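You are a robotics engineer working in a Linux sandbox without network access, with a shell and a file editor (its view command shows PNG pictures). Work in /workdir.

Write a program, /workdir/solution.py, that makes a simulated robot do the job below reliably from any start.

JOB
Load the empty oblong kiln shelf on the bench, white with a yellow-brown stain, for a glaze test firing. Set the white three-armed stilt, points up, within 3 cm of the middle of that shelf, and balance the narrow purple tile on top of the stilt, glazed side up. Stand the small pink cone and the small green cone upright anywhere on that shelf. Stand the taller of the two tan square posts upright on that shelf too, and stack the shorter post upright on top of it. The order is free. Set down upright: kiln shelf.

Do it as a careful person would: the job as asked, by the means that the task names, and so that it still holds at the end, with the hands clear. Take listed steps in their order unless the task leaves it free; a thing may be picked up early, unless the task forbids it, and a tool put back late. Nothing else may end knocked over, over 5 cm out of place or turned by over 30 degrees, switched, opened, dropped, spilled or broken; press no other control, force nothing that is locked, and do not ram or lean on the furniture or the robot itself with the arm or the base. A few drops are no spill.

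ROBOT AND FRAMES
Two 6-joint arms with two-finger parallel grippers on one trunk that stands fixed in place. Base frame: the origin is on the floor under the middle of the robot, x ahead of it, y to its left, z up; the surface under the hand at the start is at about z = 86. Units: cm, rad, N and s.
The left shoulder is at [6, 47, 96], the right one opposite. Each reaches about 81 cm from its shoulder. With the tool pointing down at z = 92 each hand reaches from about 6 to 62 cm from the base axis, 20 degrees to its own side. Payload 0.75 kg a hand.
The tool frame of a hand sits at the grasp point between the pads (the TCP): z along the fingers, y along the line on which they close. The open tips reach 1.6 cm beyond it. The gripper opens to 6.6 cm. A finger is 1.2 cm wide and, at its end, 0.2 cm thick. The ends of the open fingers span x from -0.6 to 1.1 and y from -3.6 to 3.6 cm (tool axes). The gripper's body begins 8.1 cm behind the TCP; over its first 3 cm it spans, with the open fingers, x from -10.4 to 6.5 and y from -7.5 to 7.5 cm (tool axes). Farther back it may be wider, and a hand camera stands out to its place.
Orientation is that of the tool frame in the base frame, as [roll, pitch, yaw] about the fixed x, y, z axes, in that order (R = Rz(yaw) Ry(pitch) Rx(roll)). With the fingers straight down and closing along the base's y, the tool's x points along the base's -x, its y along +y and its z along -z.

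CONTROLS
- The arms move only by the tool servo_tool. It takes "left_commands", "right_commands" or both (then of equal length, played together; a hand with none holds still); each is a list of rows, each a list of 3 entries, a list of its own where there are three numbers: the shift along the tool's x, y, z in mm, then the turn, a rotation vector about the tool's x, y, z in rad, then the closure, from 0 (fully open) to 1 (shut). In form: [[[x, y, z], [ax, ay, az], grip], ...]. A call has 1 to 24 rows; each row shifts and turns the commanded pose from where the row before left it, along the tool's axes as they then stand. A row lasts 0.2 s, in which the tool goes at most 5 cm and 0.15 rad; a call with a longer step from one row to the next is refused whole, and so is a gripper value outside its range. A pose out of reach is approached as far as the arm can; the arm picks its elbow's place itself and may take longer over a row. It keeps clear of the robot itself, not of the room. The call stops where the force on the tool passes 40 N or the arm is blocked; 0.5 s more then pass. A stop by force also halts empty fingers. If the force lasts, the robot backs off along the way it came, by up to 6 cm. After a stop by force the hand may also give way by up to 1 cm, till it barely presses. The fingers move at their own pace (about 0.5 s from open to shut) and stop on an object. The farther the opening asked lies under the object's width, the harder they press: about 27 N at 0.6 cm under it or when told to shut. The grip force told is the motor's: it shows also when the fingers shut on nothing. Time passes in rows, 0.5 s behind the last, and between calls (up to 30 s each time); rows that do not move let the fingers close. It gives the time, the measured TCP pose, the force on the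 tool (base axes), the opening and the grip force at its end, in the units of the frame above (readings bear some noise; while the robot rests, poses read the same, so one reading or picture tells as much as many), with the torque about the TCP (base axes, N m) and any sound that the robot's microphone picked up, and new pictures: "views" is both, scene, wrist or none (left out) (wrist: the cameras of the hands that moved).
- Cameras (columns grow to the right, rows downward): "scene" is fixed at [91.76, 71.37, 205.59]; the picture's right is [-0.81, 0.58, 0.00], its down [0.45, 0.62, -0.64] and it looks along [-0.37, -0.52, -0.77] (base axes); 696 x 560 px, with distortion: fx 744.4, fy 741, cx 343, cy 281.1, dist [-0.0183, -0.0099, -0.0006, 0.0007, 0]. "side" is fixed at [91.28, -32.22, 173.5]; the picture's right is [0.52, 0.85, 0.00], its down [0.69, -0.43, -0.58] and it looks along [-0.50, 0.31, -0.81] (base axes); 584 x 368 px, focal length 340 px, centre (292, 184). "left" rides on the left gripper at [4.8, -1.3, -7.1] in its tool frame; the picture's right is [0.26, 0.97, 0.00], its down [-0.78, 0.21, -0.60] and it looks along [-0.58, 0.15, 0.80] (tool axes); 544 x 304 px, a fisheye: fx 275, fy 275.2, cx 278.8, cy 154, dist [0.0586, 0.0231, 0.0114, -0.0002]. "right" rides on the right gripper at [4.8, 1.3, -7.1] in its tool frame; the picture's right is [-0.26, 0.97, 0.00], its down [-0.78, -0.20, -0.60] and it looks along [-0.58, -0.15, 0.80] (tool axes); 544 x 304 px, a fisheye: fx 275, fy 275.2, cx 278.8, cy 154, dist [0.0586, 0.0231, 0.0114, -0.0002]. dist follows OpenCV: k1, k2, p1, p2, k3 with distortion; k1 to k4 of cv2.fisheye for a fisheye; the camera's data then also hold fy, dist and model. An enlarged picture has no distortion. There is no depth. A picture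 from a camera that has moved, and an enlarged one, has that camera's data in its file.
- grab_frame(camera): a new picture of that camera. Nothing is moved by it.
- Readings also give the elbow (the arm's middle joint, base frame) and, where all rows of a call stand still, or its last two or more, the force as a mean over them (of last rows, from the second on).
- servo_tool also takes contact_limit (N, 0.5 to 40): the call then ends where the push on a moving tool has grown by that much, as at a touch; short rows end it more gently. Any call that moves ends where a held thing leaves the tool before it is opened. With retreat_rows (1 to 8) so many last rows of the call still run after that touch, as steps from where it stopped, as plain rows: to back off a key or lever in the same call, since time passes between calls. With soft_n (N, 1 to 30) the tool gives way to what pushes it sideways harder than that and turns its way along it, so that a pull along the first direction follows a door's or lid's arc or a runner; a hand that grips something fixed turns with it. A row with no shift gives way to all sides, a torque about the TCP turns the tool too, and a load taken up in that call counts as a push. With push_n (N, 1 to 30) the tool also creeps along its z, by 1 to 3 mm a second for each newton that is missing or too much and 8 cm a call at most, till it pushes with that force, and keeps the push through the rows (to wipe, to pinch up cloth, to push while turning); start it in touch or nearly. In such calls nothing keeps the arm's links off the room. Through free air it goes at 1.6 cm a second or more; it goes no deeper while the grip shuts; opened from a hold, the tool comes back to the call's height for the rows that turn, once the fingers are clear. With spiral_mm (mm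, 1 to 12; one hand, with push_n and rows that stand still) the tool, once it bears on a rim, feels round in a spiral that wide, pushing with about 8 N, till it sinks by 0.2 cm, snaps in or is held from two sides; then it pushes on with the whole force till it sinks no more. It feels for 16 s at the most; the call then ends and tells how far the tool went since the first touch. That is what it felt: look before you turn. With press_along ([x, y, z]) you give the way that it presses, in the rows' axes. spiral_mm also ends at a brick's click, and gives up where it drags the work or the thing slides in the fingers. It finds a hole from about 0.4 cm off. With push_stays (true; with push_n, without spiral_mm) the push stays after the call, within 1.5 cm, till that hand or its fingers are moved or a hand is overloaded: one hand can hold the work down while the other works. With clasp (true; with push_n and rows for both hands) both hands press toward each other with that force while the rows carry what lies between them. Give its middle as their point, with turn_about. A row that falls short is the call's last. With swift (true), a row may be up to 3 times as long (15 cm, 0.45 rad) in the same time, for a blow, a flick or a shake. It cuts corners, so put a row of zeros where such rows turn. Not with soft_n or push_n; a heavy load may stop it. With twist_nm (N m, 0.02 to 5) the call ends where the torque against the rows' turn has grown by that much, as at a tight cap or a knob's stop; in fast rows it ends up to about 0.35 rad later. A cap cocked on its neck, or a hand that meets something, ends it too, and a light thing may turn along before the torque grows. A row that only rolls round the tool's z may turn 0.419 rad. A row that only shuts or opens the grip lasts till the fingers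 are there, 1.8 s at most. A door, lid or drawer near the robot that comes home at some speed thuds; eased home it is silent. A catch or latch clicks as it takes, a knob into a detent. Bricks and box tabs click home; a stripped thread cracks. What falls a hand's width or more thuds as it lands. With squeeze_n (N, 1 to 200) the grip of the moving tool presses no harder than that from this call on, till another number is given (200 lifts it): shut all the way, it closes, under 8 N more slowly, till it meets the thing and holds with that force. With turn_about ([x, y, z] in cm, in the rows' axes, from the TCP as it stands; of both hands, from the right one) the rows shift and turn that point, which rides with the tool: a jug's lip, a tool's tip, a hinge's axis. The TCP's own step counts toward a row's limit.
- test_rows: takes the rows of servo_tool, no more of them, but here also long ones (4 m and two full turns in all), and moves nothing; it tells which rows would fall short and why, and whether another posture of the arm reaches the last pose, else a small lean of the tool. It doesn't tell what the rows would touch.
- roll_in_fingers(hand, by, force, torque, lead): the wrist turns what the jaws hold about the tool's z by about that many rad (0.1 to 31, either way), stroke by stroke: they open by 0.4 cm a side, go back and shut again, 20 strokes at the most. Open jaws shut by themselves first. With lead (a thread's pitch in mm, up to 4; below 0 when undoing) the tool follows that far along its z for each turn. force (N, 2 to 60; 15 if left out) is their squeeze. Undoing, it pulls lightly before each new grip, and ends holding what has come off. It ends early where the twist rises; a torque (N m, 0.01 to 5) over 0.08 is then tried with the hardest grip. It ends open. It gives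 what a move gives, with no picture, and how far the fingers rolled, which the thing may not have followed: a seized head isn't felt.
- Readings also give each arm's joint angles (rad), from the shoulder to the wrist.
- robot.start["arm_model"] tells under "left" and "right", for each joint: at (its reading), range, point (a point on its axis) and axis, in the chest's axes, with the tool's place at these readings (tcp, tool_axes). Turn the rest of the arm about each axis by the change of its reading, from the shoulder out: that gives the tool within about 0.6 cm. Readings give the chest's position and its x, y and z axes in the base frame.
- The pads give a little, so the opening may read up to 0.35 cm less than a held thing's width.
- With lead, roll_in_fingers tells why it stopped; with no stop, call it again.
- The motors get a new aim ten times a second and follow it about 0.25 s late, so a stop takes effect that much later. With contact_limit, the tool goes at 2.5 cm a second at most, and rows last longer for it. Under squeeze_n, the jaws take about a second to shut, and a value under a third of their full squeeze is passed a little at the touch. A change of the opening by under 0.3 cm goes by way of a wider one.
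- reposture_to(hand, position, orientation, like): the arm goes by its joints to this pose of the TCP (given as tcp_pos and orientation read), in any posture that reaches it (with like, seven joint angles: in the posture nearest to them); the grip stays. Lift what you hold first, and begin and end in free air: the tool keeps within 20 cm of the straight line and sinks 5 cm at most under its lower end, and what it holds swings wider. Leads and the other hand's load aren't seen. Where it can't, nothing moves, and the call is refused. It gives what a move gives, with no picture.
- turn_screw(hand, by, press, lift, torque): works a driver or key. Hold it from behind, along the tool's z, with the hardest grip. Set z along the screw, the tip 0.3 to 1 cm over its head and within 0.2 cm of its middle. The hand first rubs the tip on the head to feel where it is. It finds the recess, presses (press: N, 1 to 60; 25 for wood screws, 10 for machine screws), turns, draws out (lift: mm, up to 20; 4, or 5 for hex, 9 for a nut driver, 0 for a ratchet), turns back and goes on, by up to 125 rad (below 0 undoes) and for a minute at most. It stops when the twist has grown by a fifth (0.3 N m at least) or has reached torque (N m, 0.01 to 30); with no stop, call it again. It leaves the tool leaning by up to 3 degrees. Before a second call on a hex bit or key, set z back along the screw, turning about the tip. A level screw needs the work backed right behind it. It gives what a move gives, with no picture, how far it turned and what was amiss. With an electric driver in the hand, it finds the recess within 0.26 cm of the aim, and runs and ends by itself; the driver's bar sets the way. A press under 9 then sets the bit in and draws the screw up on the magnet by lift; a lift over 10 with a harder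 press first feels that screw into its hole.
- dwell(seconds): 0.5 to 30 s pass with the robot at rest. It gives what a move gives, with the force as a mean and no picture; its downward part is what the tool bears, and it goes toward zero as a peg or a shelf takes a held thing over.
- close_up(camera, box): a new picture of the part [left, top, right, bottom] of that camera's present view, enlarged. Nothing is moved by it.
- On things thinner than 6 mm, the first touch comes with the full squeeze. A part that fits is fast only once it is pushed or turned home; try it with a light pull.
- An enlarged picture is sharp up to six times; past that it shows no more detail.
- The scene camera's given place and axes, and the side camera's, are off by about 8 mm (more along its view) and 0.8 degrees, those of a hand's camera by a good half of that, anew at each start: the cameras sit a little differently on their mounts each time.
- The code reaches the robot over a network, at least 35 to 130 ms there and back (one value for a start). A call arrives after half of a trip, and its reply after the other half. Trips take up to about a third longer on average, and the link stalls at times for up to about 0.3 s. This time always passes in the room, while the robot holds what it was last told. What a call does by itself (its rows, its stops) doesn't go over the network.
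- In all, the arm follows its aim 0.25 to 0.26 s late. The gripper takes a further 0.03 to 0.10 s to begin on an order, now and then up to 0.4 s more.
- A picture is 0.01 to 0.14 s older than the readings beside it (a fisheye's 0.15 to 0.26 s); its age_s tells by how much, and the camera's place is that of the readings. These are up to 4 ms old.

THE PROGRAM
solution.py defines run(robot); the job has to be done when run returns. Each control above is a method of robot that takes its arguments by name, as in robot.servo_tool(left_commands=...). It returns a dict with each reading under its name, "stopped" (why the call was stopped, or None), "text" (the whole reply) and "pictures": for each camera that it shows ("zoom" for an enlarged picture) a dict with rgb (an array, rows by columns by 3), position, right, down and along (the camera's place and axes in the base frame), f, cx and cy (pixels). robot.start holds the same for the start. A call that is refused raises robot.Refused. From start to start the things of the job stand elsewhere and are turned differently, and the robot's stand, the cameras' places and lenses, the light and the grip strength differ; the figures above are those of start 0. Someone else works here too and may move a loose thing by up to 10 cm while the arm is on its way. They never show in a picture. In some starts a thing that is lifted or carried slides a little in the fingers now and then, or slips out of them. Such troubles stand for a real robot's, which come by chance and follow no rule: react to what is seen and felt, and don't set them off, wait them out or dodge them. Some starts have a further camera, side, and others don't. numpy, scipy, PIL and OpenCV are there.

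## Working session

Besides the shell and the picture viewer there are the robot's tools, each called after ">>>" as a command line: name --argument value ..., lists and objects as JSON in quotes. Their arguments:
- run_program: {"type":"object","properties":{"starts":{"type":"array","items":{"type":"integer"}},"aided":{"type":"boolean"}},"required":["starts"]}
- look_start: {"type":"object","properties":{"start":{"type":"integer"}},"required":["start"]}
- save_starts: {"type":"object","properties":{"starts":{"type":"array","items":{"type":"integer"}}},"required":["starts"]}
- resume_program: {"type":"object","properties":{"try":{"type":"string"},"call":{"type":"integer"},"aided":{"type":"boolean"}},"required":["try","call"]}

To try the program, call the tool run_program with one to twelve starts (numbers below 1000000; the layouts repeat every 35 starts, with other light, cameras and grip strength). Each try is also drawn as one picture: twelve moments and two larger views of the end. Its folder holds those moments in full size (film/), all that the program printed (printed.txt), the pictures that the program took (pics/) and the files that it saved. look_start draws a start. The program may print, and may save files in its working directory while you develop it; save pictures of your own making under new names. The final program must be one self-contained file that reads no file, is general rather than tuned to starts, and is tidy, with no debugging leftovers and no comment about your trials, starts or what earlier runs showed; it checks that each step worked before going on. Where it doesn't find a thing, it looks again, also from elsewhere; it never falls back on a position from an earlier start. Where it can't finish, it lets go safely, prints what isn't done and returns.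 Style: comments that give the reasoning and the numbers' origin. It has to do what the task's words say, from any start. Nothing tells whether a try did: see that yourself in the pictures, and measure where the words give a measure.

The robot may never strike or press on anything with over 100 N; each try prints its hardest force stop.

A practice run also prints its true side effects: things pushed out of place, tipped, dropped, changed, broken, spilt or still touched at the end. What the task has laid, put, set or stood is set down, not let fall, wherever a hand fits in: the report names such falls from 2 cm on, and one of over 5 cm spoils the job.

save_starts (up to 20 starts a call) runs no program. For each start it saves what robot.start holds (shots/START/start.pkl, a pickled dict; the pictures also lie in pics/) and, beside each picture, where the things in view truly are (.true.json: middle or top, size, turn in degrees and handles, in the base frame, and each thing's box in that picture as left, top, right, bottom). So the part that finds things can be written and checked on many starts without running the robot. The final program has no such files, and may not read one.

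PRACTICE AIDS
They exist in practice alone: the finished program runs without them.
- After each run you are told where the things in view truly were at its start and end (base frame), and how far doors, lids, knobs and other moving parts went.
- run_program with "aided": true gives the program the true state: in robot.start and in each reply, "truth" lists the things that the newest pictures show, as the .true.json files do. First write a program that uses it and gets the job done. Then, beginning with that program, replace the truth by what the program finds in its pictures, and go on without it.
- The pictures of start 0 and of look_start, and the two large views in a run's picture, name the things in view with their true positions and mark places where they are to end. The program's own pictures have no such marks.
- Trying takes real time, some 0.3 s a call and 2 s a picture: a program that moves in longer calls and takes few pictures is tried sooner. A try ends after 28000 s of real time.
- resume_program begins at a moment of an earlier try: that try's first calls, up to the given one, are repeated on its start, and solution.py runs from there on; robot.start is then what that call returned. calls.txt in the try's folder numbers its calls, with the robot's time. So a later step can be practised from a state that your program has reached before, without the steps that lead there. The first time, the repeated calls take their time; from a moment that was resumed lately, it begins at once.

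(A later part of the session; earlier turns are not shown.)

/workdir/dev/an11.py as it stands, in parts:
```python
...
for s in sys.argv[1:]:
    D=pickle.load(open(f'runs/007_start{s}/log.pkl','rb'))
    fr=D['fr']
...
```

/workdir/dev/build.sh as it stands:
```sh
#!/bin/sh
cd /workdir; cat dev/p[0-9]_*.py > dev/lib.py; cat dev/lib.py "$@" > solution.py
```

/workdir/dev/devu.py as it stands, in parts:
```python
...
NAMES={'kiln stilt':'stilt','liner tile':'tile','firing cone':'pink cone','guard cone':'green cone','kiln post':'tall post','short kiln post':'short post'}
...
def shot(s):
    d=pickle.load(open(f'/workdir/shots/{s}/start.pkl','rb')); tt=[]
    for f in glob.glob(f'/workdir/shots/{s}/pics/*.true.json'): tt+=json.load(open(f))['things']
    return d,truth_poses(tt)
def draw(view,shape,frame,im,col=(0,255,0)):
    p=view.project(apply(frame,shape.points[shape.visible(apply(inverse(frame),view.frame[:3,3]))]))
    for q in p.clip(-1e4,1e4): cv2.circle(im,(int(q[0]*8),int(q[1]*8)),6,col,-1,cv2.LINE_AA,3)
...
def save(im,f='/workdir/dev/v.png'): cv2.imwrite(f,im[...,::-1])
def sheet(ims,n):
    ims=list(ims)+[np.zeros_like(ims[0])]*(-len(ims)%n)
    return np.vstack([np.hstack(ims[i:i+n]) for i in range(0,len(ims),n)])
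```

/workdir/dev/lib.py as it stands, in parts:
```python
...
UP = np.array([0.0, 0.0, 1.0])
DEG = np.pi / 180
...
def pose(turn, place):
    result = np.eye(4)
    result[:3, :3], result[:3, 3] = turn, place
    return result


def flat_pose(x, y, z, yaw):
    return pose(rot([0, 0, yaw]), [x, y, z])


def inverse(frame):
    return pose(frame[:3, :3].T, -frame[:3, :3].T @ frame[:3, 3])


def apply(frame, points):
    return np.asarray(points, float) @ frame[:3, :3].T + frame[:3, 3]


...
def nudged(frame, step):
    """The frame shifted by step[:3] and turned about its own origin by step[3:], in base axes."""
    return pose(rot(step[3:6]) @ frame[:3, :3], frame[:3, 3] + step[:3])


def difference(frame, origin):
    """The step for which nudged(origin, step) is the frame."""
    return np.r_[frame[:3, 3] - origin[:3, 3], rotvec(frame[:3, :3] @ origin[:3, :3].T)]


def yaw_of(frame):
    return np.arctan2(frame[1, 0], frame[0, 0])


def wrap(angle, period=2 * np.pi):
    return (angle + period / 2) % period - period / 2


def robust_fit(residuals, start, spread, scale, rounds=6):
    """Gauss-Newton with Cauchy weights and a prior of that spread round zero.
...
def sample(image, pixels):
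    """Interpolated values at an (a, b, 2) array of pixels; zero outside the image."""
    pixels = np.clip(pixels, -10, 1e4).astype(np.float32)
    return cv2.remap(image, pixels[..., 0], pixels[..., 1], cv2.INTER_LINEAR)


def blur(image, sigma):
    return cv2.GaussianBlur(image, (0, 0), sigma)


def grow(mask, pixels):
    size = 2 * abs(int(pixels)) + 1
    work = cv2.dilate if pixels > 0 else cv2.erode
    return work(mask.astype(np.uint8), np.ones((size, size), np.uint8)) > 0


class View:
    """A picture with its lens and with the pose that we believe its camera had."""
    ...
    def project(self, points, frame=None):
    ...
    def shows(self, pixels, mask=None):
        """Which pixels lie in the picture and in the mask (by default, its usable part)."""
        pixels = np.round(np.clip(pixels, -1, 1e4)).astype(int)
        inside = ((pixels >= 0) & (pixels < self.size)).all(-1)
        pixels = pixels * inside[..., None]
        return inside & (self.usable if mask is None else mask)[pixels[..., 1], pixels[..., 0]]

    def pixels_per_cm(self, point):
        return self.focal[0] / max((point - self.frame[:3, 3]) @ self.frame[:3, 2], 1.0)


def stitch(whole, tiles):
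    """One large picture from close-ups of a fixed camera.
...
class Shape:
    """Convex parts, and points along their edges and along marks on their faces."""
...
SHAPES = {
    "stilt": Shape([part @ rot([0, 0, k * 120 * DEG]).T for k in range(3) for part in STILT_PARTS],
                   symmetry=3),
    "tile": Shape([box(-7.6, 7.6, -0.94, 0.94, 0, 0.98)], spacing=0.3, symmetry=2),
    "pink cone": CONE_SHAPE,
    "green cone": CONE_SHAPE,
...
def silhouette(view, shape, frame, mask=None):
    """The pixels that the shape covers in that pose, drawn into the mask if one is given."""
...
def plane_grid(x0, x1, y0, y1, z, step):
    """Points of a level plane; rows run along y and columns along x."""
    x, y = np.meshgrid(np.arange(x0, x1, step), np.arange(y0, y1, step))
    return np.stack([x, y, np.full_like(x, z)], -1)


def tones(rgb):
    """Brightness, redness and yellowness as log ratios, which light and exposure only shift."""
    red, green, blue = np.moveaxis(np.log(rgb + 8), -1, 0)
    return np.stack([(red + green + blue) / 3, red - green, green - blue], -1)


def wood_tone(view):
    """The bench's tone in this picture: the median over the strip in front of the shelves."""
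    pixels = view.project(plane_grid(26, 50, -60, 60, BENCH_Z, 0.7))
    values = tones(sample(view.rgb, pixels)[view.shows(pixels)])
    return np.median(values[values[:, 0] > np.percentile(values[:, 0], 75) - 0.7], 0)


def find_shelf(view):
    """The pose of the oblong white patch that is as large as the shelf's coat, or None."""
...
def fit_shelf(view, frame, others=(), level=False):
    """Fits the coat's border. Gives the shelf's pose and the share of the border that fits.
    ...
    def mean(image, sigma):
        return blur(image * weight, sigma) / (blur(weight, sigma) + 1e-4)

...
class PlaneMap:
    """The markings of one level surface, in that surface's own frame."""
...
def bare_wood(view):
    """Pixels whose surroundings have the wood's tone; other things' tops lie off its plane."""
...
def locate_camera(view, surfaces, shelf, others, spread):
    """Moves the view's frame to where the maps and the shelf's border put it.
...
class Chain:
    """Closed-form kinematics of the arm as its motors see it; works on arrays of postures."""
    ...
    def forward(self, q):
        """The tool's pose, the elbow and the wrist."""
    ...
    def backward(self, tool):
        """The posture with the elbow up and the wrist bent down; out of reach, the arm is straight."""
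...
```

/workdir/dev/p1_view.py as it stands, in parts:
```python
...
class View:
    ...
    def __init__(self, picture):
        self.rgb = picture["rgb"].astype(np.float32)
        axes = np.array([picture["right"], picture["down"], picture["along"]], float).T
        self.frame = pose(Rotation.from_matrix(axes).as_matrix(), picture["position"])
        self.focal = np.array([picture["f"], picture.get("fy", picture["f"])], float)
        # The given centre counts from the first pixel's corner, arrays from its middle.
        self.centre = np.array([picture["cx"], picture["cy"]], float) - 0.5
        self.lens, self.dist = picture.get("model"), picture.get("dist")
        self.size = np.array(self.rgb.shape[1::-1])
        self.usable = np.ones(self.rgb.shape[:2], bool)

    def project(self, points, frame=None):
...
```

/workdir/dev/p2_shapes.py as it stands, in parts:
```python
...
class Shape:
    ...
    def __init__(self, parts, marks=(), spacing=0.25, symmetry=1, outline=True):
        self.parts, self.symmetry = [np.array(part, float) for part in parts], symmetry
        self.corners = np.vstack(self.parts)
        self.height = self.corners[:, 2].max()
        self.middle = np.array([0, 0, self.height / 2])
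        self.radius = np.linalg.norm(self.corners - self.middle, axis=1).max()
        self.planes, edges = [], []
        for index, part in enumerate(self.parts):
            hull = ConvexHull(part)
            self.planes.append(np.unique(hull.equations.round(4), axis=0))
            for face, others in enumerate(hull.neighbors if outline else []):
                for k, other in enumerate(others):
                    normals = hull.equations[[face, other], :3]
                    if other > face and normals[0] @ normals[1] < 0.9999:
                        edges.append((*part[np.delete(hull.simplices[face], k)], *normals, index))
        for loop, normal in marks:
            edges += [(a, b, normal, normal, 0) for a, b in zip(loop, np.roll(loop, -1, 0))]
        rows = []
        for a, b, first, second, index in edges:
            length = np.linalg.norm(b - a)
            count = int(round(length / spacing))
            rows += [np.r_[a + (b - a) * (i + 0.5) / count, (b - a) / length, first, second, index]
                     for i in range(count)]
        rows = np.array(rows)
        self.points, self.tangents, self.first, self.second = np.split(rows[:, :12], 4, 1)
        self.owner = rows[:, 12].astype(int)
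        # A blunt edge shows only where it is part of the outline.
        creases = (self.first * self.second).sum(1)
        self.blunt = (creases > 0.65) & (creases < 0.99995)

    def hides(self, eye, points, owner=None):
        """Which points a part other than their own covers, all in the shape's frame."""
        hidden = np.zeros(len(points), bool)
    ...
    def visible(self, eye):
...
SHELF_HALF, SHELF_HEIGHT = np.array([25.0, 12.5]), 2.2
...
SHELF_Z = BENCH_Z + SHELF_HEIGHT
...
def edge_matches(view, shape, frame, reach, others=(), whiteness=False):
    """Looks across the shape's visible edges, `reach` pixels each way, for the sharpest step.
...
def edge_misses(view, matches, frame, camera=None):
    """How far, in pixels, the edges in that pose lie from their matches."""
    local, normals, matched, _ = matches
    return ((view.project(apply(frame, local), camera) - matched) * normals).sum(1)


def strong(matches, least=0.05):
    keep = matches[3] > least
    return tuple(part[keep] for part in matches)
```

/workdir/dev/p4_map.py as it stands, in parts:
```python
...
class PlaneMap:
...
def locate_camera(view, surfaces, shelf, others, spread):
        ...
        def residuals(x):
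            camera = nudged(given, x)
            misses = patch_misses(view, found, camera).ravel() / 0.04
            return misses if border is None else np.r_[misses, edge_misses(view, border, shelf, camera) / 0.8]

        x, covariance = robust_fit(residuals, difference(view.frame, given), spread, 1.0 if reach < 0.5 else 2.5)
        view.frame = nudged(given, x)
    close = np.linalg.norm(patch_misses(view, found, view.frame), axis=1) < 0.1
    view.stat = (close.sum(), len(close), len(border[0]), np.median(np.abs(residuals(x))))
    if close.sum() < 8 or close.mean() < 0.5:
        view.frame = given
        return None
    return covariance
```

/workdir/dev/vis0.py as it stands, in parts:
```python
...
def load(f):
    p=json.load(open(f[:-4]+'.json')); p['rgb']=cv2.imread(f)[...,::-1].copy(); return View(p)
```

```bash
cd /workdir && cat > dev/an12.py <<'E'
from devu import *
from scipy.optimize import least_squares
cv2.setNumThreads(1)
def read_pose(r,h): return pose(Rotation.from_euler('xyz',r[h+'_orientation']).as_matrix(),r[h+'_tcp_pos'])
for s in map(int,sys.argv[1:]):
    D=pickle.load(open(f'runs/007_start{s}/log.pkl','rb')); v=stitch(View(D['tiles'][0]),[View(t) for t in D['tiles'][1:]]); g0=v.frame.copy()
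    F,q=fit_shelf(v,find_shelf(v),level=True)
    sil=silhouette(v,SHAPES['shelf'],F)
    M=PlaneMap(v,np.eye(4),(24,100,-80,80),86,bare_wood(v)&v.usable&~grow(sil,4))
    S=PlaneMap(v,F,(-23.8,23.8,-11.7,11.7),2.2,v.usable)
    C=Chain(D['start']['arm_model']['left'],D['start']['chest position']); O=[]
    for k,L in enumerate(D['log']):
        w=View(L['pic']); g=w.frame.copy(); w.usable=grow(blur(w.rgb.max(-1),1)>62,-3)
        cov=locate_camera(w,[(M,np.eye(4),lambda w:w.usable&~grow(silhouette(w,SHAPES['shelf'],F),4)),(S,F,lambda w:w.usable)],F,[],[1.5,1.5,1,.05,.05,.05])
        Tr=read_pose(L['r'],'left')
        O.append(dict(k=k,q=C.backward(Tr),mount=inverse(Tr)@g,cam=w.frame if cov is not None else None,cov=cov))
    mount=O[0]['mount']
    def tool(x,q): return flat_pose(*x[12:16])@C.forward(q+x[:6])[0]
    def res(x): return np.array([difference(o['cam'],tool(x,o['q'])@nudged(mount,x[6:12]))/np.r_[[1]*3,[DEG]*3] for o in O if o['cam'] is not None])
    sp=np.r_[[.05]*6,[.4]*3,[.008]*3,1.5,1.5,.2,.015]
    x=least_squares(lambda x:np.r_[(res(x)/[.05,.05,.05,.1,.1,.1]).ravel(),x/sp],np.zeros(16),loss='soft_l1').x
    print(s,len(res(x)),len(O),'rms',np.sqrt((res(x)**2).mean(0)),'off',x[:6]/DEG,'mount',x[6:9],x[9:12]/DEG,'base',x[12:])
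    pickle.dump(dict(scene=v.frame,tools=[tool(x,o['q']) for o in O],mount=nudged(mount,x[6:12]),x=x,shelf=F),open(f'dev/cal{s}.pkl','wb'))
E
(python dev/an12.py 5 19 > dev/o1.txt &  python dev/an12.py 20 32 > dev/o2.txt; wait); cat dev/o1.txt dev/o2.txt
cat > dev/an13.py <<'E'
from devu import *
s=int(sys.argv[1]); which=int(sys.argv[2])
D=pickle.load(open(f'runs/007_start{s}/log.pkl','rb')); K=pickle.load(open(f'dev/cal{s}.pkl','rb'))
ims=[]
for i in map(int,sys.argv[3:]):
    H=D['hands'][i]; v=View(H['pics'][which]); v.frame=K['scene']; T=K['tools'][H['k']]
    eye=apply(inverse(T),v.frame[:3,3]); ax=0 if abs(eye[1])>abs(eye[0]) else 1
    st=0.05 if which==0 else 0.02; n=300
    a,z=np.meshgrid(np.arange(-n,n)*st,np.arange(-2*n,0)*st+(4 if which==0 else 2.5))
    P=np.zeros(a.shape+(3,)); P[...,ax]=a; P[...,2]=z
    im=sample(v.rgb,v.project(apply(T,P))); im=(255*(im/255)**0.55).astype(np.uint8)
    g=2 if which==0 else 1
    for t in range(-30,30,g):
        c=int(n+t/st); r=int((t-z[0,0])/st)
        if 0<=c<2*n: im[::4,c]=(0,255,0); cv2.putText(im,str(t),(c,12),0,0.4,(255,255,0))
        if 0<=r<2*n: im[r,::4]=(0,255,0); cv2.putText(im,str(t),(0,r),0,0.4,(255,255,0))
    print(i,'xy'[ax],eye/np.linalg.norm(eye),H['r']['left_finger_gap']); ims.append(im)
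save(sheet(ims,2))
E
python dev/an13.py 19 0 0 3 4 7
```

```text
5 15 15 rms [0.04 0.04 0.04 0.07 0.09 0.05] off [-0.28  0.17 -0.25  0.47  1.17  2.03] mount [ 0.31 -0.13 -0.42] [ 0.4   0.34 -0.04] base [-0.4   1.32  0.08  0.  ]
19 15 15 rms [0.04 0.02 0.04 0.03 0.07 0.11] off [ 2.22  0.25  0.01 -4.   -1.04 -2.1 ] mount [-0.27  0.3  -0.27] [ 0.5  -0.01  0.02] base [-0.08  3.69  0.07 -0.  ]
20 15 15 rms [0.02 0.02 0.02 0.04 0.04 0.04] off [-0.66  0.45 -0.66 -0.86  0.76  2.72] mount [ 0.26  0.16 -0.39] [ 0.06  0.11 -0.08] base [-0.57 -3.77  0.03  0.  ]
32 14 14 rms [0.05 0.04 0.07 0.07 0.1  0.22] off [-0.89  0.04 -0.44  5.02 -0.99 -1.81] mount [-0.18  0.35  0.39] [-0.18 -0.34  0.01] base [0.3  1.58 0.08 0.  ]
0 y [-0.99  0.09  0.05] 6.62
3 x [0.08 1.   0.05] 6.6
4 x [0.09 1.   0.05] 2.03
7 x [-0.09 -0.99  0.05] 6.59
```

View /workdir/dev/v.png

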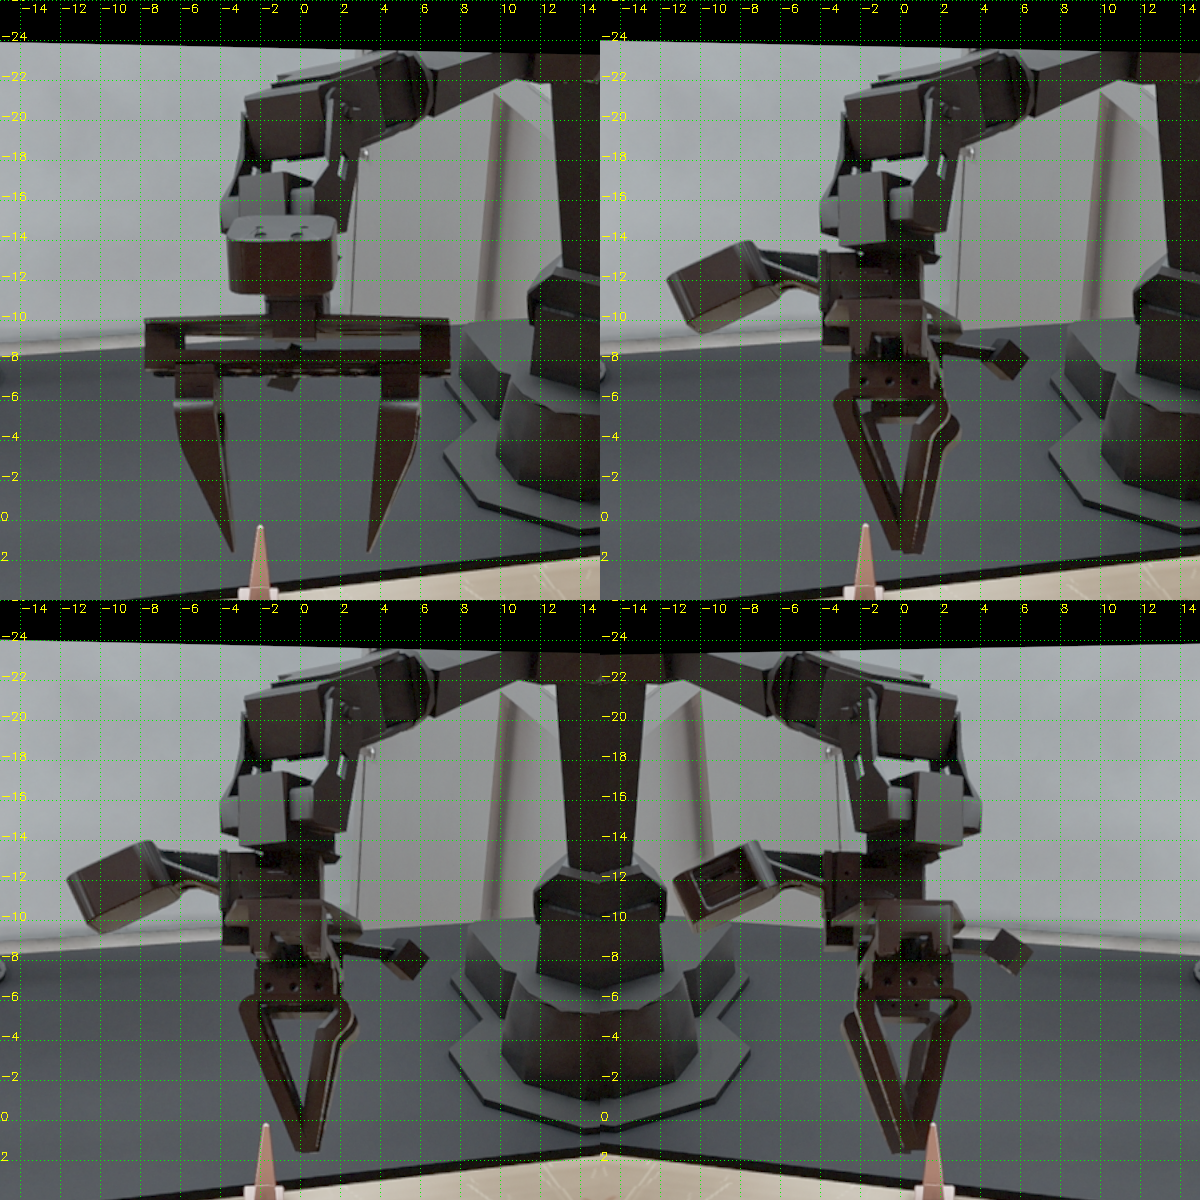

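```bash
cd /workdir && python dev/an13.py 19 1 0 1 3 7
```

```text
0 y [-0.99  0.09  0.05] 6.62
1 y [-0.99  0.09  0.05] 2.03
3 x [0.08 1.   0.05] 6.6
7 x [-0.09 -0.99  0.05] 6.59
```

View /workdir/dev/v.png

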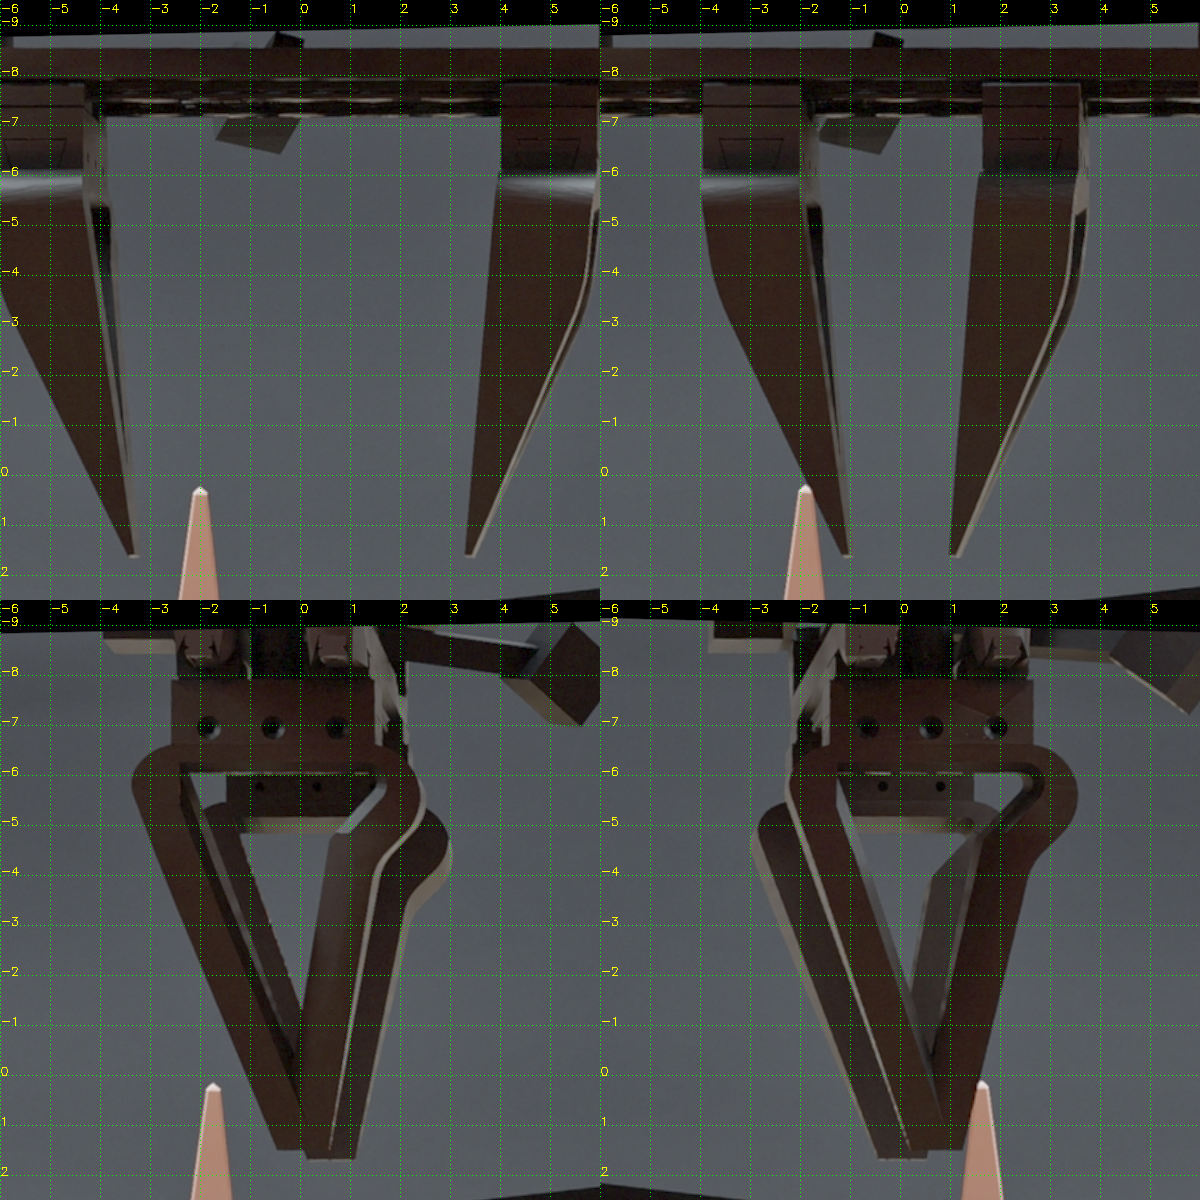

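```bash
cd /workdir
cat > dev/an14.py <<'E'
from devu import *
def finger(side):
    rows=[(1.6,-0.15,0.85,0,0.17),(-3.5,-2.1,2.05,0.45,2.35)]
    return Shape([[(x,side*y,z) for z,x0,x1,y0,y1 in rows for x in (x0,x1) for y in (y0,y1)]],spacing=0.15)
ims=[]
for s,k in ((19,0),(5,4),(20,2),(32,1)):
    D=pickle.load(open(f'runs/007_start{s}/log.pkl','rb')); K=pickle.load(open(f'dev/cal{s}.pkl','rb'))
    L=D['log'][k]; w=View(L['pic']); w.frame=K['mount']; gap=L['r']['left_finger_gap']; print(gap)
    im=(255*(w.rgb/255)**0.6).astype(np.uint8)
    for side in (-1,1): draw(w,finger(side),flat_pose(0,side*gap/2,0,0),im)
    ims.append(im)
save(sheet(ims,2))
E
python dev/an14.py
```

```text
6.62
0.0
2.61
4.59
```

View /workdir/dev/v.png

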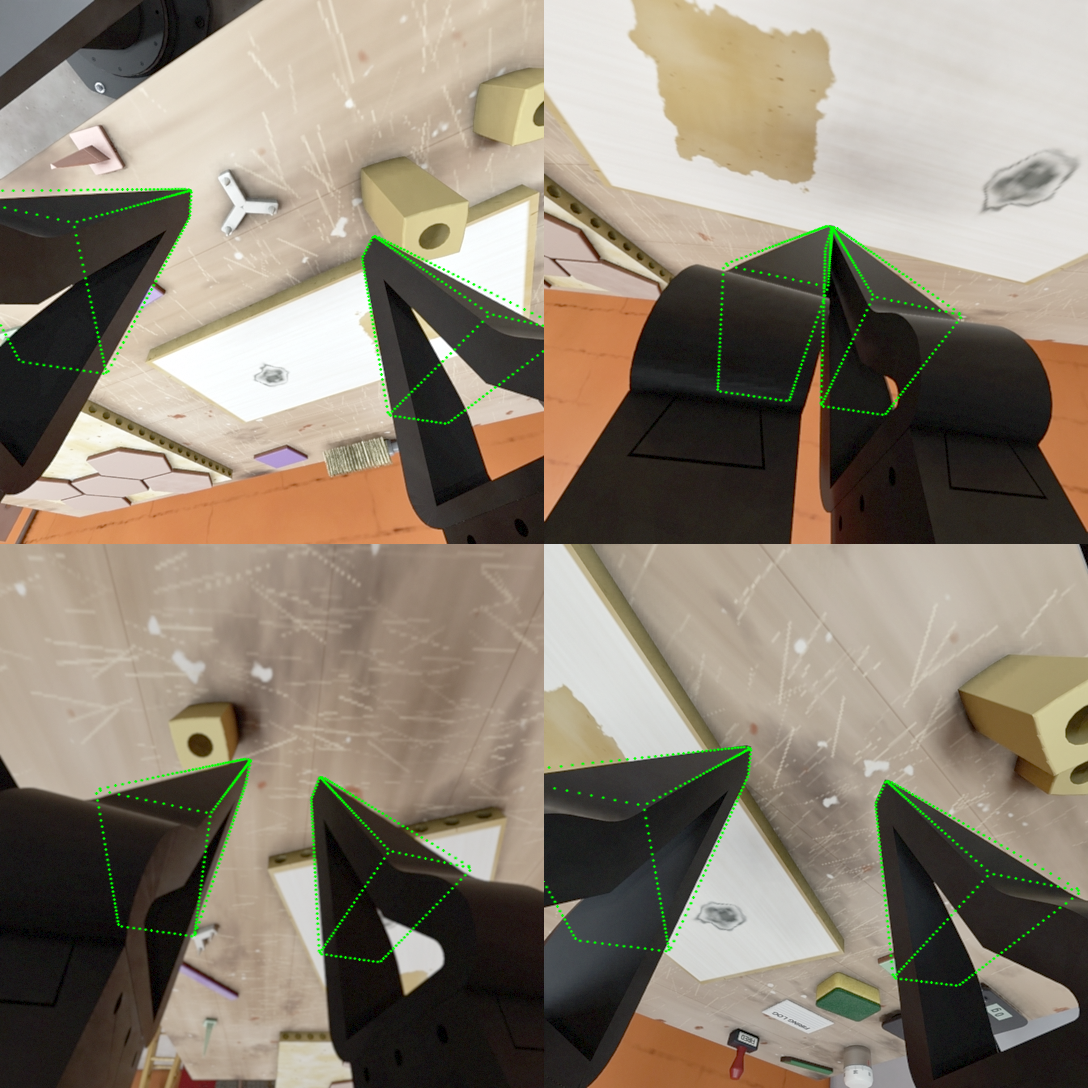

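```bash
cd /workdir && cat > dev/an15.py <<'E'
from devu import *
from scipy.optimize import least_squares
P0=np.array([1.6,-0.15,0.85,0,0.17, -1.65,1.8,0.36,1.85,0.36,1.85])
def corners(p,side):
    z,x0,x1,y0,y1,a0,a1,b0,b1,c0,c1=p
    return np.array([(x0,y0,z),(x0,y1,z),(x1,y0,z),(x1,y1,z),(a0,b0,-2.4),(a0,b1,-2.4),(a1,c0,-2.4),(a1,c1,-2.4)])*[1,side,1]
E=[(0,4),(3,7),(0,2),(2,3),(2,6),(1,5)]
obs=[];KS=[]
for si,s in enumerate((5,19,20,32)):
    D=pickle.load(open(f'runs/007_start{s}/log.pkl','rb')); K=pickle.load(open(f'dev/cal{s}.pkl','rb')); KS.append(K['mount'])
    for L in D['log']:
        gap=L['r']['left_finger_gap']
        if gap<4: continue
        w=View(L['pic']); w.frame=K['mount']
        for side in (-1,1):
            c=corners(P0,side)+[0,side*gap/2,0]
            for e in E[:3]:
                n=25 if e!=(0,2) else 5
                t=np.linspace(0.05,0.95,n) if n>5 else np.linspace(0.25,0.75,n)
                px=w.project(c[e[0]]+t[:,None]*(c[e[1]]-c[e[0]])); d=px[-1]-px[0]; d/=np.linalg.norm(d); nn=d[::-1]*[-1,1]
                if (w.project(c.mean(0))-px[0])@nn>0: nn=-nn
                st=np.arange(-9,9.1,0.25); pr=sample(w.rgb,px[:,None]+st[None,:,None]*nn).mean(-1)
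                for i in range(n):
                    lo,hi=pr[i,:8].mean(),pr[i,-8:].mean()
                    if lo<60 and hi>110 and w.shows(px[i]+12*nn) and w.shows(px[i]-12*nn):
                        f=np.log(pr[i]+25); g=f[8:]-f[:-8]; k=g.argmax()
                        obs.append((si,side,gap,*e,t[i],*(px[i]+st[k+4]*nn),*nn))
obs=np.array(obs); print(len(obs))
def res(x):
    r=np.zeros(len(obs))
    for si in range(4):
        for side in (-1,1):
            m=(obs[:,0]==si)&(obs[:,1]==side); o=obs[m]; c=corners(P0+x[:11],side)
            P=c[o[:,3].astype(int)]*(1-o[:,5:6])+c[o[:,4].astype(int)]*o[:,5:6]; P[:,1]+=side*o[:,2]/2
            w.focal=FO[si]; w.centre=CE[si]
            r[m]=((w.project(P,nudged(KS[si],x[11+6*si:17+6*si]))-o[:,6:8])*o[:,8:10]).sum(1)
    return r
FO=[];CE=[]
for s in (5,19,20,32):
    v=View(pickle.load(open(f'runs/007_start{s}/log.pkl','rb'))['log'][0]['pic']); FO.append(v.focal); CE.append(v.centre)
sp=np.r_[[0.03,.1,.1,.05,.05],[.2]*6,np.tile([.04]*3+[.002]*3,4)]
so=least_squares(lambda x:np.r_[res(x)/2,x/sp],np.zeros(35),loss='soft_l1',f_scale=0.3); x=so.x
print(np.round(P0+x[:11],3),np.median(np.abs(res(x))),np.median(np.abs(res(0*x))))
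print(x[11:].reshape(4,6)/np.r_[[1]*3,[DEG]*3])
r=res(x)
for e in E[:3]:
  for side in (-1,1):
    m=(obs[:,3]==e[0])&(obs[:,4]==e[1])&(obs[:,1]==side); print(e,side,np.array([np.median(r[m&(np.abs(obs[:,5]-t)<0.1)]) if (m&(np.abs(obs[:,5]-t)<0.1)).any() else 0 for t in (0.1,0.3,0.5,0.7,0.9)]))
E
python dev/an15.py
```

```text
2941
[ 1.61 -0.13  0.83  0.01  0.2  -1.55  1.66  0.4   1.85  0.36  1.92] 0.19834561018467414 1.4999999999999936
[[-0.    0.01 -0.08 -0.02 -0.   -0.02]
 [ 0.01 -0.    0.    0.01 -0.02 -0.11]
 [-0.02  0.01  0.11 -0.13  0.04  0.1 ]
 [ 0.   -0.   -0.08  0.01 -0.02 -0.19]]
(0, 4) -1 [ 0.03 -0.05 -0.07 -0.05  0.05]
(0, 4) 1 [-0.02  0.08  0.11  0.03  0.02]
(3, 7) -1 [-0.04 -0.   -0.06 -0.01  0.08]
(3, 7) 1 [ 0.11  0.06  0.05  0.04 -0.02]
(0, 2) -1 [ 0.   -0.02  0.04  0.26  0.  ]
(0, 2) 1 [ 0.   -0.09 -0.1  -0.11  0.  ]
```

```bash
cd /workdir
cat > dev/mkset.py <<'E'
from devu import *
def read_pose(r,h): return pose(Rotation.from_euler('xyz',r[h+'_orientation']).as_matrix(),r[h+'_tcp_pos'])
def slim(v):
    import copy; v=copy.copy(v); v.rgb=v.rgb.round().astype(np.uint8); return v
for run,ss in (('006',(7,11,20,21,29,31)),('007',(5,19,32))):
  for s in ss:
    D=pickle.load(open(f'runs/{run}_start{s}/log.pkl','rb')); _,T=shot(s)
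    if run=='006':
        v=pickle.load(open(f'dev/st{s}.pkl','rb')); F,q=fit_shelf(v,find_shelf(v),level=True); whole=View(D['tiles']['scene'][0])
        cams={o['k']:o['cam'] for o in pickle.load(open(f'dev/loc{s}.pkl','rb'))['out']}
    else:
        whole=View(D['tiles'][0]); v=stitch(whole,[View(t) for t in D['tiles'][1:]]); K=pickle.load(open(f'dev/cal{s}.pkl','rb')); v.frame=K['scene']; F=K['shelf']
        cams={k:t@K['mount'] for k,t in enumerate(K['tools'])}
    whole.frame=v.frame
    if abs(wrap(yaw_of(F)-yaw_of(T['shelf'])))>1: F=F@flat_pose(0,0,0,np.pi)
    A=F@inverse(T['shelf']); T={k:A@t for k,t in T.items()}
    W=[]
    for k,c in cams.items():
        w=View(D['log'][k]['pic']); w.frame=c; w.usable=grow(blur(w.rgb.max(-1),1)>62,-3); W.append(slim(w))
    pickle.dump(dict(scene=slim(v),whole=slim(whole),wrist=W,T=T),open(f'dev/set{s}.pkl','wb'))
E
python dev/mkset.py && rm dev/st*.pkl dev/m[0-9]*.png; cat >> dev/devu.py <<'E'
SETS=(5,7,11,19,20,21,29,31,32)
def load_set(s):
    D=pickle.load(open(f'/workdir/dev/set{s}.pkl','rb'))
    for v in [D['scene'],D['whole']]+D['wrist']: v.rgb=v.rgb.astype(np.float32)
    return D
E
cat > dev/an16.py <<'E'
from devu import *
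pts={'stilt':[(0,0,1.1),(1.2,0,1.1)],'tile':[(0,0,1),(3,0,1)],'pink cone':[(1.2,0.8,.7),(0,0,2.5)],'green cone':[(1.2,0.8,.7),(0,0,2.5)],'tall post':[(1.45,1.45,10.2),(0,0,3)],'shelf':[(0,9,2.2)]}
R={}
for s in SETS:
    D=load_set(s)
    for kind,vs in (('scene',[D['scene']]),('wrist',D['wrist'])):
        acc={}
        for v in vs:
            px=v.project(plane_grid(26,50,-60,60,86,0.7))
            if v.shows(px).sum()<100: continue
            w=wood_tone(v)
            for n,ps in pts.items():
                for i,p in enumerate(ps):
                    P=apply(D['T'][n],p); q=v.project(P)
                    if v.shows(q) and v.pixels_per_cm(P)>7 and (P-v.frame[:3,3])@v.frame[:3,2]>5: acc.setdefault((n,i),[]).append(tones(sample(blur(v.rgb,1),q[None,None]))[0,0]-w)
        for k,a in acc.items(): R.setdefault((kind,)+k,[]).append(np.median(a,0))
for k,a in sorted(R.items(),key=lambda x:x[0][1:]):
    a=np.array(a); print(k,len(a),'med',np.median(a,0),'lo',a.min(0),'hi',a.max(0))
E
python dev/an16.py
```

```text
('scene', 'green cone', 0) 9 med [ 0.11 -0.21 -0.05] lo [-0.31 -0.25 -0.09] hi [ 0.2  -0.16  0.06]
('wrist', 'green cone', 0) 8 med [ 0.12 -0.24 -0.05] lo [-0.24 -0.3  -0.08] hi [ 0.29 -0.19  0.02]
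('scene', 'green cone', 1) 9 med [-0.6  -0.12  0.17] lo [-0.91 -0.24  0.  ] hi [-0.08  0.04  0.36]
('wrist', 'green cone', 1) 7 med [-0.27 -0.24  0.06] lo [-0.46 -0.3  -0.04] hi [ 0.13 -0.18  0.11]
('scene', 'pink cone', 0) 9 med [ 0.13  0.03 -0.11] lo [-0.37 -0.01 -0.15] hi [ 0.24  0.27 -0.02]
('wrist', 'pink cone', 0) 7 med [ 0.24 -0.01 -0.14] lo [ 0.14 -0.03 -0.16] hi [ 0.34  0.04 -0.11]
('scene', 'pink cone', 1) 9 med [-0.57  0.37  0.09] lo [-0.82  0.19 -0.06] hi [-0.28  0.47  0.2 ]
('wrist', 'pink cone', 1) 8 med [-0.44  0.27 -0.  ] lo [-0.74  0.1  -0.11] hi [-0.11  0.45  0.17]
('scene', 'shelf', 0) 9 med [ 0.3  -0.11 -0.15] lo [ 0.28 -0.13 -0.18] hi [ 0.37 -0.1  -0.1 ]
('wrist', 'shelf', 0) 8 med [ 0.38 -0.14 -0.17] lo [ 0.26 -0.16 -0.19] hi [ 0.46 -0.12 -0.14]
('scene', 'stilt', 0) 9 med [ 0.25 -0.11 -0.15] lo [ 0.16 -0.14 -0.17] hi [ 0.32 -0.1  -0.11]
('wrist', 'stilt', 0) 9 med [ 0.32 -0.14 -0.17] lo [ 0.21 -0.16 -0.19] hi [ 0.46 -0.11 -0.12]
('scene', 'stilt', 1) 9 med [ 0.32 -0.11 -0.15] lo [ 0.28 -0.14 -0.17] hi [ 0.38 -0.1  -0.1 ]
('wrist', 'stilt', 1) 9 med [ 0.38 -0.13 -0.17] lo [ 0.22 -0.17 -0.19] hi [ 0.48 -0.11 -0.12]
('scene', 'tall post', 0) 9 med [ 0.12 -0.06  0.18] lo [ 0.06 -0.08  0.15] hi [ 0.19 -0.04  0.21]
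('wrist', 'tall post', 0) 7 med [ 0.05 -0.05  0.21] lo [ 0.01 -0.09  0.14] hi [ 0.22 -0.04  0.27]
('scene', 'tall post', 1) 9 med [-0.76  0.21  0.53] lo [-0.89 -0.06  0.15] hi [0.2  0.27 0.72]
('wrist', 'tall post', 1) 6 med [-0.39  0.06  0.37] lo [-0.65 -0.01  0.32] hi [-0.1   0.15  0.51]
('scene', 'tile', 0) 9 med [-0.02  0.05 -0.55] lo [-0.08  0.04 -0.6 ] hi [ 0.03  0.06 -0.48]
('wrist', 'tile', 0) 9 med [-0.02  0.05 -0.58] lo [-0.07  0.01 -0.7 ] hi [ 0.15  0.1  -0.49]
('scene', 'tile', 1) 9 med [-0.06  0.08 -0.58] lo [-0.12  0.04 -0.66] hi [-0.01  0.09 -0.5 ]
('wrist', 'tile', 1) 9 med [-0.05  0.06 -0.66] lo [-0.08  0.03 -0.75] hi [ 0.12  0.11 -0.52]
```

```bash
cd /workdir && python - <<'E'
import re
s=open('dev/p2_shapes.py').read()
s=s.replace('''        self.owner = rows[:, 12].astype(int)
''','''        self.owner = rows[:, 12].astype(int)
        # Points inside, to read the colour at, and sparse ones outside, to test for collisions.
        self.core = np.vstack([0.35 * part.mean(0) + 0.65 * part[ConvexHull(part).vertices[::2]]
                               for part in self.parts] + [[part.mean(0) for part in self.parts]])
        points = np.vstack([self.corners, self.points])
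        self.skin = points[np.unique(np.round(points / (3 * spacing)), axis=0, return_index=True)[1]]
''')
open('dev/p2_shapes.py','w').write(s)
s=open('dev/p4_map.py').read()
s=s.replace("    view.stat = (close.sum(), len(close), len(border[0]), np.median(np.abs(residuals(x))))\n","")
open('dev/p4_map.py','w').write(s)
E
git init -q . 2>/dev/null; mv dev/p5_chain.py dev/p6_chain.py
cat > dev/p5_find.py <<'E'
# ---------------------------------------------------------------------------
# Finding the small things: by colour first, then by their outlines
# ---------------------------------------------------------------------------

def ramp(values, low, high):
    return np.clip((values - low) / (high - low), 0, 1)


def likeness(view, name, points):
    """From 0 to 1, how well the picture has that thing's colour at the points; NaN where unseen.

    In redness and yellowness against the wood, white is (-0.12, -0.16), purple (0.05, -0.55), pink
    (0, -0.12) to (0.3, 0) in shade, green (-0.22, 0) and tan (-0.05, 0.2) to (0.2, 0.55) in shade.
    """
    pixels = view.project(points)
    flat = np.resize(pixels, (pixels.size // 2000 + 1, 1000, 2))
    rgb = sample(view.smooth, flat).reshape(-1, 3)[:pixels.size // 2].reshape(points.shape)
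    _, red, yellow = np.moveaxis(tones(rgb) - view.wood, -1, 0)
    if name == "stilt":
        like = ramp(-red - yellow, 0.05, 0.16) * ramp(-np.abs(red - yellow), -0.18, -0.1)
    elif name == "tile":
        like = ramp(-yellow, 0.2, 0.33)
    elif name == "pink cone":
        like = ramp(red - yellow, 0.04, 0.1) * ramp(yellow, -0.35, -0.25) * ramp(red, -0.1, -0.05)
    elif name == "green cone":
        like = ramp(0.7 * yellow - red, 0.06, 0.13) * ramp(-red, 0.03, 0.1)
    else:
        like = ramp(yellow - red, 0.09, 0.18) * ramp(yellow, 0.06, 0.12)
    ahead = (points - view.frame[:3, 3]) @ view.frame[:3, 2] > 2
    return np.where(view.shows(pixels) & ahead, like, np.nan)


def edge_field(view, middle, radius):
    """Round a point, the strength of edges in eight directions, at 5 pixels a cm and spread by one."""
    scale = view.pixels_per_cm(middle)
    zoom, centre = min(5 / scale, 1.0), view.project(middle)
    low = np.clip(centre - 1.4 * radius * scale, 0, view.size - 24).astype(int)
    high = np.clip(centre + 1.4 * radius * scale, low + 24, view.size).astype(int)
    crop = view.rgb[low[1]:high[1], low[0]:high[0]]
    small = cv2.resize(crop, tuple(np.ceil((high - low) * zoom).astype(int) + 1), interpolation=cv2.INTER_AREA)
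    level = np.log(blur(small, 0.6) + 25)
    mean = level.mean(-1, keepdims=True)
    down, right = np.gradient(np.concatenate([mean, 1.7 * (level - mean)], -1), axis=(0, 1))
    xx, xy, yy = (right * right).sum(-1), (right * down).sum(-1), (down * down).sum(-1)
    field = []
    for angle in np.arange(8) * np.pi / 8:
        across = xx * np.cos(angle) ** 2 + xy * np.sin(2 * angle) + yy * np.sin(angle) ** 2
        strength = (np.sqrt(across.clip(0)) - 1.5 * np.sqrt((xx + yy - across).clip(0))).clip(0)
        field.append(cv2.dilate((strength / (strength + 0.03)).astype(np.float32), np.ones((3, 3))))
    return np.array(field), low, np.array(small.shape[1::-1]) / (high - low)


def guesses(view, name, rest, places, count):
    """The likeliest poses of a thing that lies as `rest` has it at one of the places."""
    shape = SHAPES[name]
    core = apply(rest, shape.core)
    axis = np.outer(np.percentile(core[:, 2], [10, 50, 90]), UP)
    places = places[np.nan_to_num(likeness(view, name, places[:, None] + axis)).max(1) > 0.5]
    if not len(places):
        return []
    # Seen from afar, the same edges show over a wide block of places.
    size = 0.2 * np.linalg.norm(places - view.frame[:3, 3], axis=1).min()
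    blocks = np.unique(np.c_[places[:, :2] // size, places[:, 2]], axis=0, return_inverse=True)[1].ravel()
    period = 2 * np.pi / (shape.symmetry if rest[2, 2] > 0.9 else 1)
    yaws = np.linspace(0, period, int(period * max(np.linalg.norm(core[:, :2], axis=1).max(), 1.8) / 0.5), False)
    found = []
    for block in range(blocks.max() + 1):
        spots = places[blocks == block]
        middle = spots.mean(0)
        field, low, zoom = edge_field(view, middle + axis[1], size + shape.radius)
        for yaw in yaws:
            frame = flat_pose(*middle, yaw) @ rest
            seen = np.nonzero(shape.visible(apply(inverse(frame), view.frame[:3, 3])))[0]
            seen = seen[::len(seen) // 45 + 1]
            points = apply(frame, shape.points[seen])
            along = view.project(points + 0.05 * shape.tangents[seen] @ frame[:3, :3].T) - view.project(points)
            bins = np.round(np.arctan2(along[:, 0], -along[:, 1]) * 8 / np.pi).astype(int) % 8
            pixels = view.project(points + (spots - middle)[:, None])
            cells = ((pixels - low + 0.5) * zoom).astype(int).clip(0, np.array(field.shape[:0:-1]) - 1)
            edges = np.where(view.shows(pixels), field[bins, cells[..., 1], cells[..., 0]], 0.3).mean(1)
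            colour = likeness(view, name, apply(frame, shape.core) + (spots - middle)[:, None])
            score = edges * (0.3 + np.nan_to_num(colour, nan=0.3).mean(1))
            found += [(score[i], yaw, *spots[i]) for i in np.argsort(-score)[:3]]
    best = []
    for _, yaw, *place in sorted(found, reverse=True):
        frame = flat_pose(*place, yaw) @ rest
        if all(np.linalg.norm(frame[:3, 3] - other[:3, 3]) > 1.5
               or abs(wrap(yaw - yaw_of(other @ inverse(rest)), period)) > 0.5 for other in best):
            best.append(frame)
            if len(best) == count:
                break
    return best


ON_A_SURFACE = [1.0, 1.0, 1e-4, 1e-5, 1e-5, 0.3]    # free to slide and to turn about the vertical


def fit_thing(view, name, frame, others=(), freedom=ON_A_SURFACE, axes=None, reaches=(0.6, 0.3, 0.15)):
    """Fits the thing's edges. Gives its pose, how well that fits (0 to 1) and the share in view.

    `freedom` is how far it may shift along and turn about the axes (by default, the base's).
    """
    shape = SHAPES[name]
    axes = pose(np.eye(3), frame[:3, 3]) if axes is None else axes
    local = inverse(axes) @ frame
    scale = view.pixels_per_cm(apply(frame, shape.middle))

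    def placed(x):
        return axes @ nudged(np.eye(4), x) @ local

    x = np.zeros(6)
    for reach in reaches:
        found = strong(edge_matches(view, shape, placed(x), max(reach * scale, 2), others), 0.035)
        if len(found[0]) < 10:
            break
        weight = np.sqrt(np.minimum(found[3] / 0.15, 1))
        x, _ = robust_fit(lambda p: weight * edge_misses(view, found, placed(p)), x, freedom,
                          max(0.2 * reach * scale, 0.5), 4)
    frame = placed(x)
    matches = edge_matches(view, shape, frame, max(0.2 * scale, 3), others)
    share = len(matches[0]) / max(shape.visible(apply(inverse(frame), view.frame[:3, 3])).sum(), 1)
    colour = likeness(view, name, apply(frame, shape.core))
    if len(matches[0]) < 10 or np.isnan(colour).all():
        return frame, 0.0, 0.0
    near = ramp(-np.abs(edge_misses(view, matches, frame)) / max(0.07 * scale, 0.8), -2, -1)
    support = (near * ramp(matches[3], 0.02, 0.08)).mean()
    return frame, support * ramp(np.nanmean(colour), 0.1, 0.5), share
E
python - <<'E'
s=open('/workdir/dev/p1_view.py').read()
s=s.replace('''        self.usable = np.ones(self.rgb.shape[:2], bool)
''','''        self.smooth = blur(self.rgb, 0.8)
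        self.usable = np.ones(self.rgb.shape[:2], bool)
        self.wood = None
''')
open('/workdir/dev/p1_view.py','w').write(s)
s=open('/workdir/dev/devu.py').read()
s=s.replace("v.rgb=v.rgb.astype(np.float32)","v.rgb=v.rgb.astype(np.float32); v.smooth=blur(v.rgb,0.8); v.wood=wood_tone(v) if v.shows(v.project(plane_grid(26,50,-60,60,86,0.7))).sum()>50 else None")
open('/workdir/dev/devu.py','w').write(s)
E
dev/build.sh; cat > dev/an17.py <<'E'
from devu import *
cv2.setNumThreads(1)
def places(F):
    g=plane_grid(22,85,-65,65,86,0.5).reshape(-1,3)
    on=(np.abs(apply(inverse(F),g)[:,:2])<SHELF_HALF).all(1); g[on,2]=SHELF_Z
    return g
for s in map(int,sys.argv[2:]):
    if sys.argv[1]=='plain':
        d,T=shot(s); v=View(d['pictures']['scene']); v.wood=wood_tone(v); F,q=fit_shelf(v,find_shelf(v),level=True)
        if abs(wrap(yaw_of(F)-yaw_of(T['shelf'])))>1: F=F@flat_pose(0,0,0,np.pi)
        A=F@inverse(T['shelf']); T={k:A@t for k,t in T.items()}
    else: D=load_set(s); v=D['scene']; T=D['T']
    out=[];t=time.time()
    for n in NAMES.values():
        if n not in T: continue
        R=[fit_thing(v,n,g) for g in guesses(v,n,np.eye(4),places(T['shelf']),6)]
        ok=[np.linalg.norm(difference(r[0],T[n])[:2])<0.9 and abs(wrap(yaw_of(r[0])-yaw_of(T[n]),2*np.pi/SHAPES[n].symmetry))<0.2 for r in R]
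        good=max([r[1] for r,o in zip(R,ok) if o],default=0); bad=max([r[1] for r,o in zip(R,ok) if not o],default=0)
        out.append(f"{n[:5]} {ok.index(True) if any(ok) else '-'} {good:.2f}/{bad:.2f}{'!' if bad>=good else ' '}")
    print(s,*out,round(time.time()-t,1))
E
(python dev/an17.py big 5 7 11 19 20 > dev/o1.txt & python dev/an17.py big 21 29 31 32 > dev/o2.txt; wait); cat dev/o1.txt dev/o2.txt
```

```text
5 stilt 0 0.63/0.29  tile 0 0.83/0.26  pink  0 0.93/0.67  green 0 0.89/0.43  tall  0 0.75/0.55  short 0 0.91/0.50  19.1
7 stilt 0 0.92/0.46  tile 0 0.97/0.85  pink  0 0.90/0.72  green 0 0.97/0.66  tall  0 0.84/0.61  short 0 0.96/0.45  15.5
11 stilt 0 0.70/0.34  tile 0 0.96/0.55  pink  0 0.89/0.74  green 0 0.97/0.50  tall  0 0.87/0.49  short 0 0.96/0.47  17.6
19 stilt 2 0.40/0.40  tile 0 0.40/0.35  pink  0 0.96/0.73  green 0 0.73/0.71  tall  0 0.85/0.39  short 0 0.91/0.38  17.2
20 stilt 0 0.41/0.34  tile 0 0.98/0.81  pink  0 0.90/0.65  green 0 0.96/0.67  tall  0 0.75/0.53  short 0 0.95/0.71  16.8
21 stilt 0 0.83/0.36  tile 0 0.95/0.29  pink  0 0.93/0.66  green 0 0.94/0.64  tall  0 0.76/0.41  short 0 0.88/0.38  19.5
29 stilt 1 0.52/0.28  tile 0 0.96/0.73  pink  0 0.98/0.72  green 0 0.93/0.64  tall  0 0.89/0.61  short 0 0.92/0.49  17.8
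31 stilt 0 0.91/0.37  tile 0 0.91/0.35  pink  0 0.96/0.61  green 0 0.99/0.65  tall  0 0.84/0.54  short 1 0.84/0.45  14.1
32 stilt 0 0.65/0.30  tile 0 0.98/0.74  pink  0 0.93/0.63  green 0 0.94/0.73  tall  0 0.84/0.66  short 0 0.92/0.68  17.4
```

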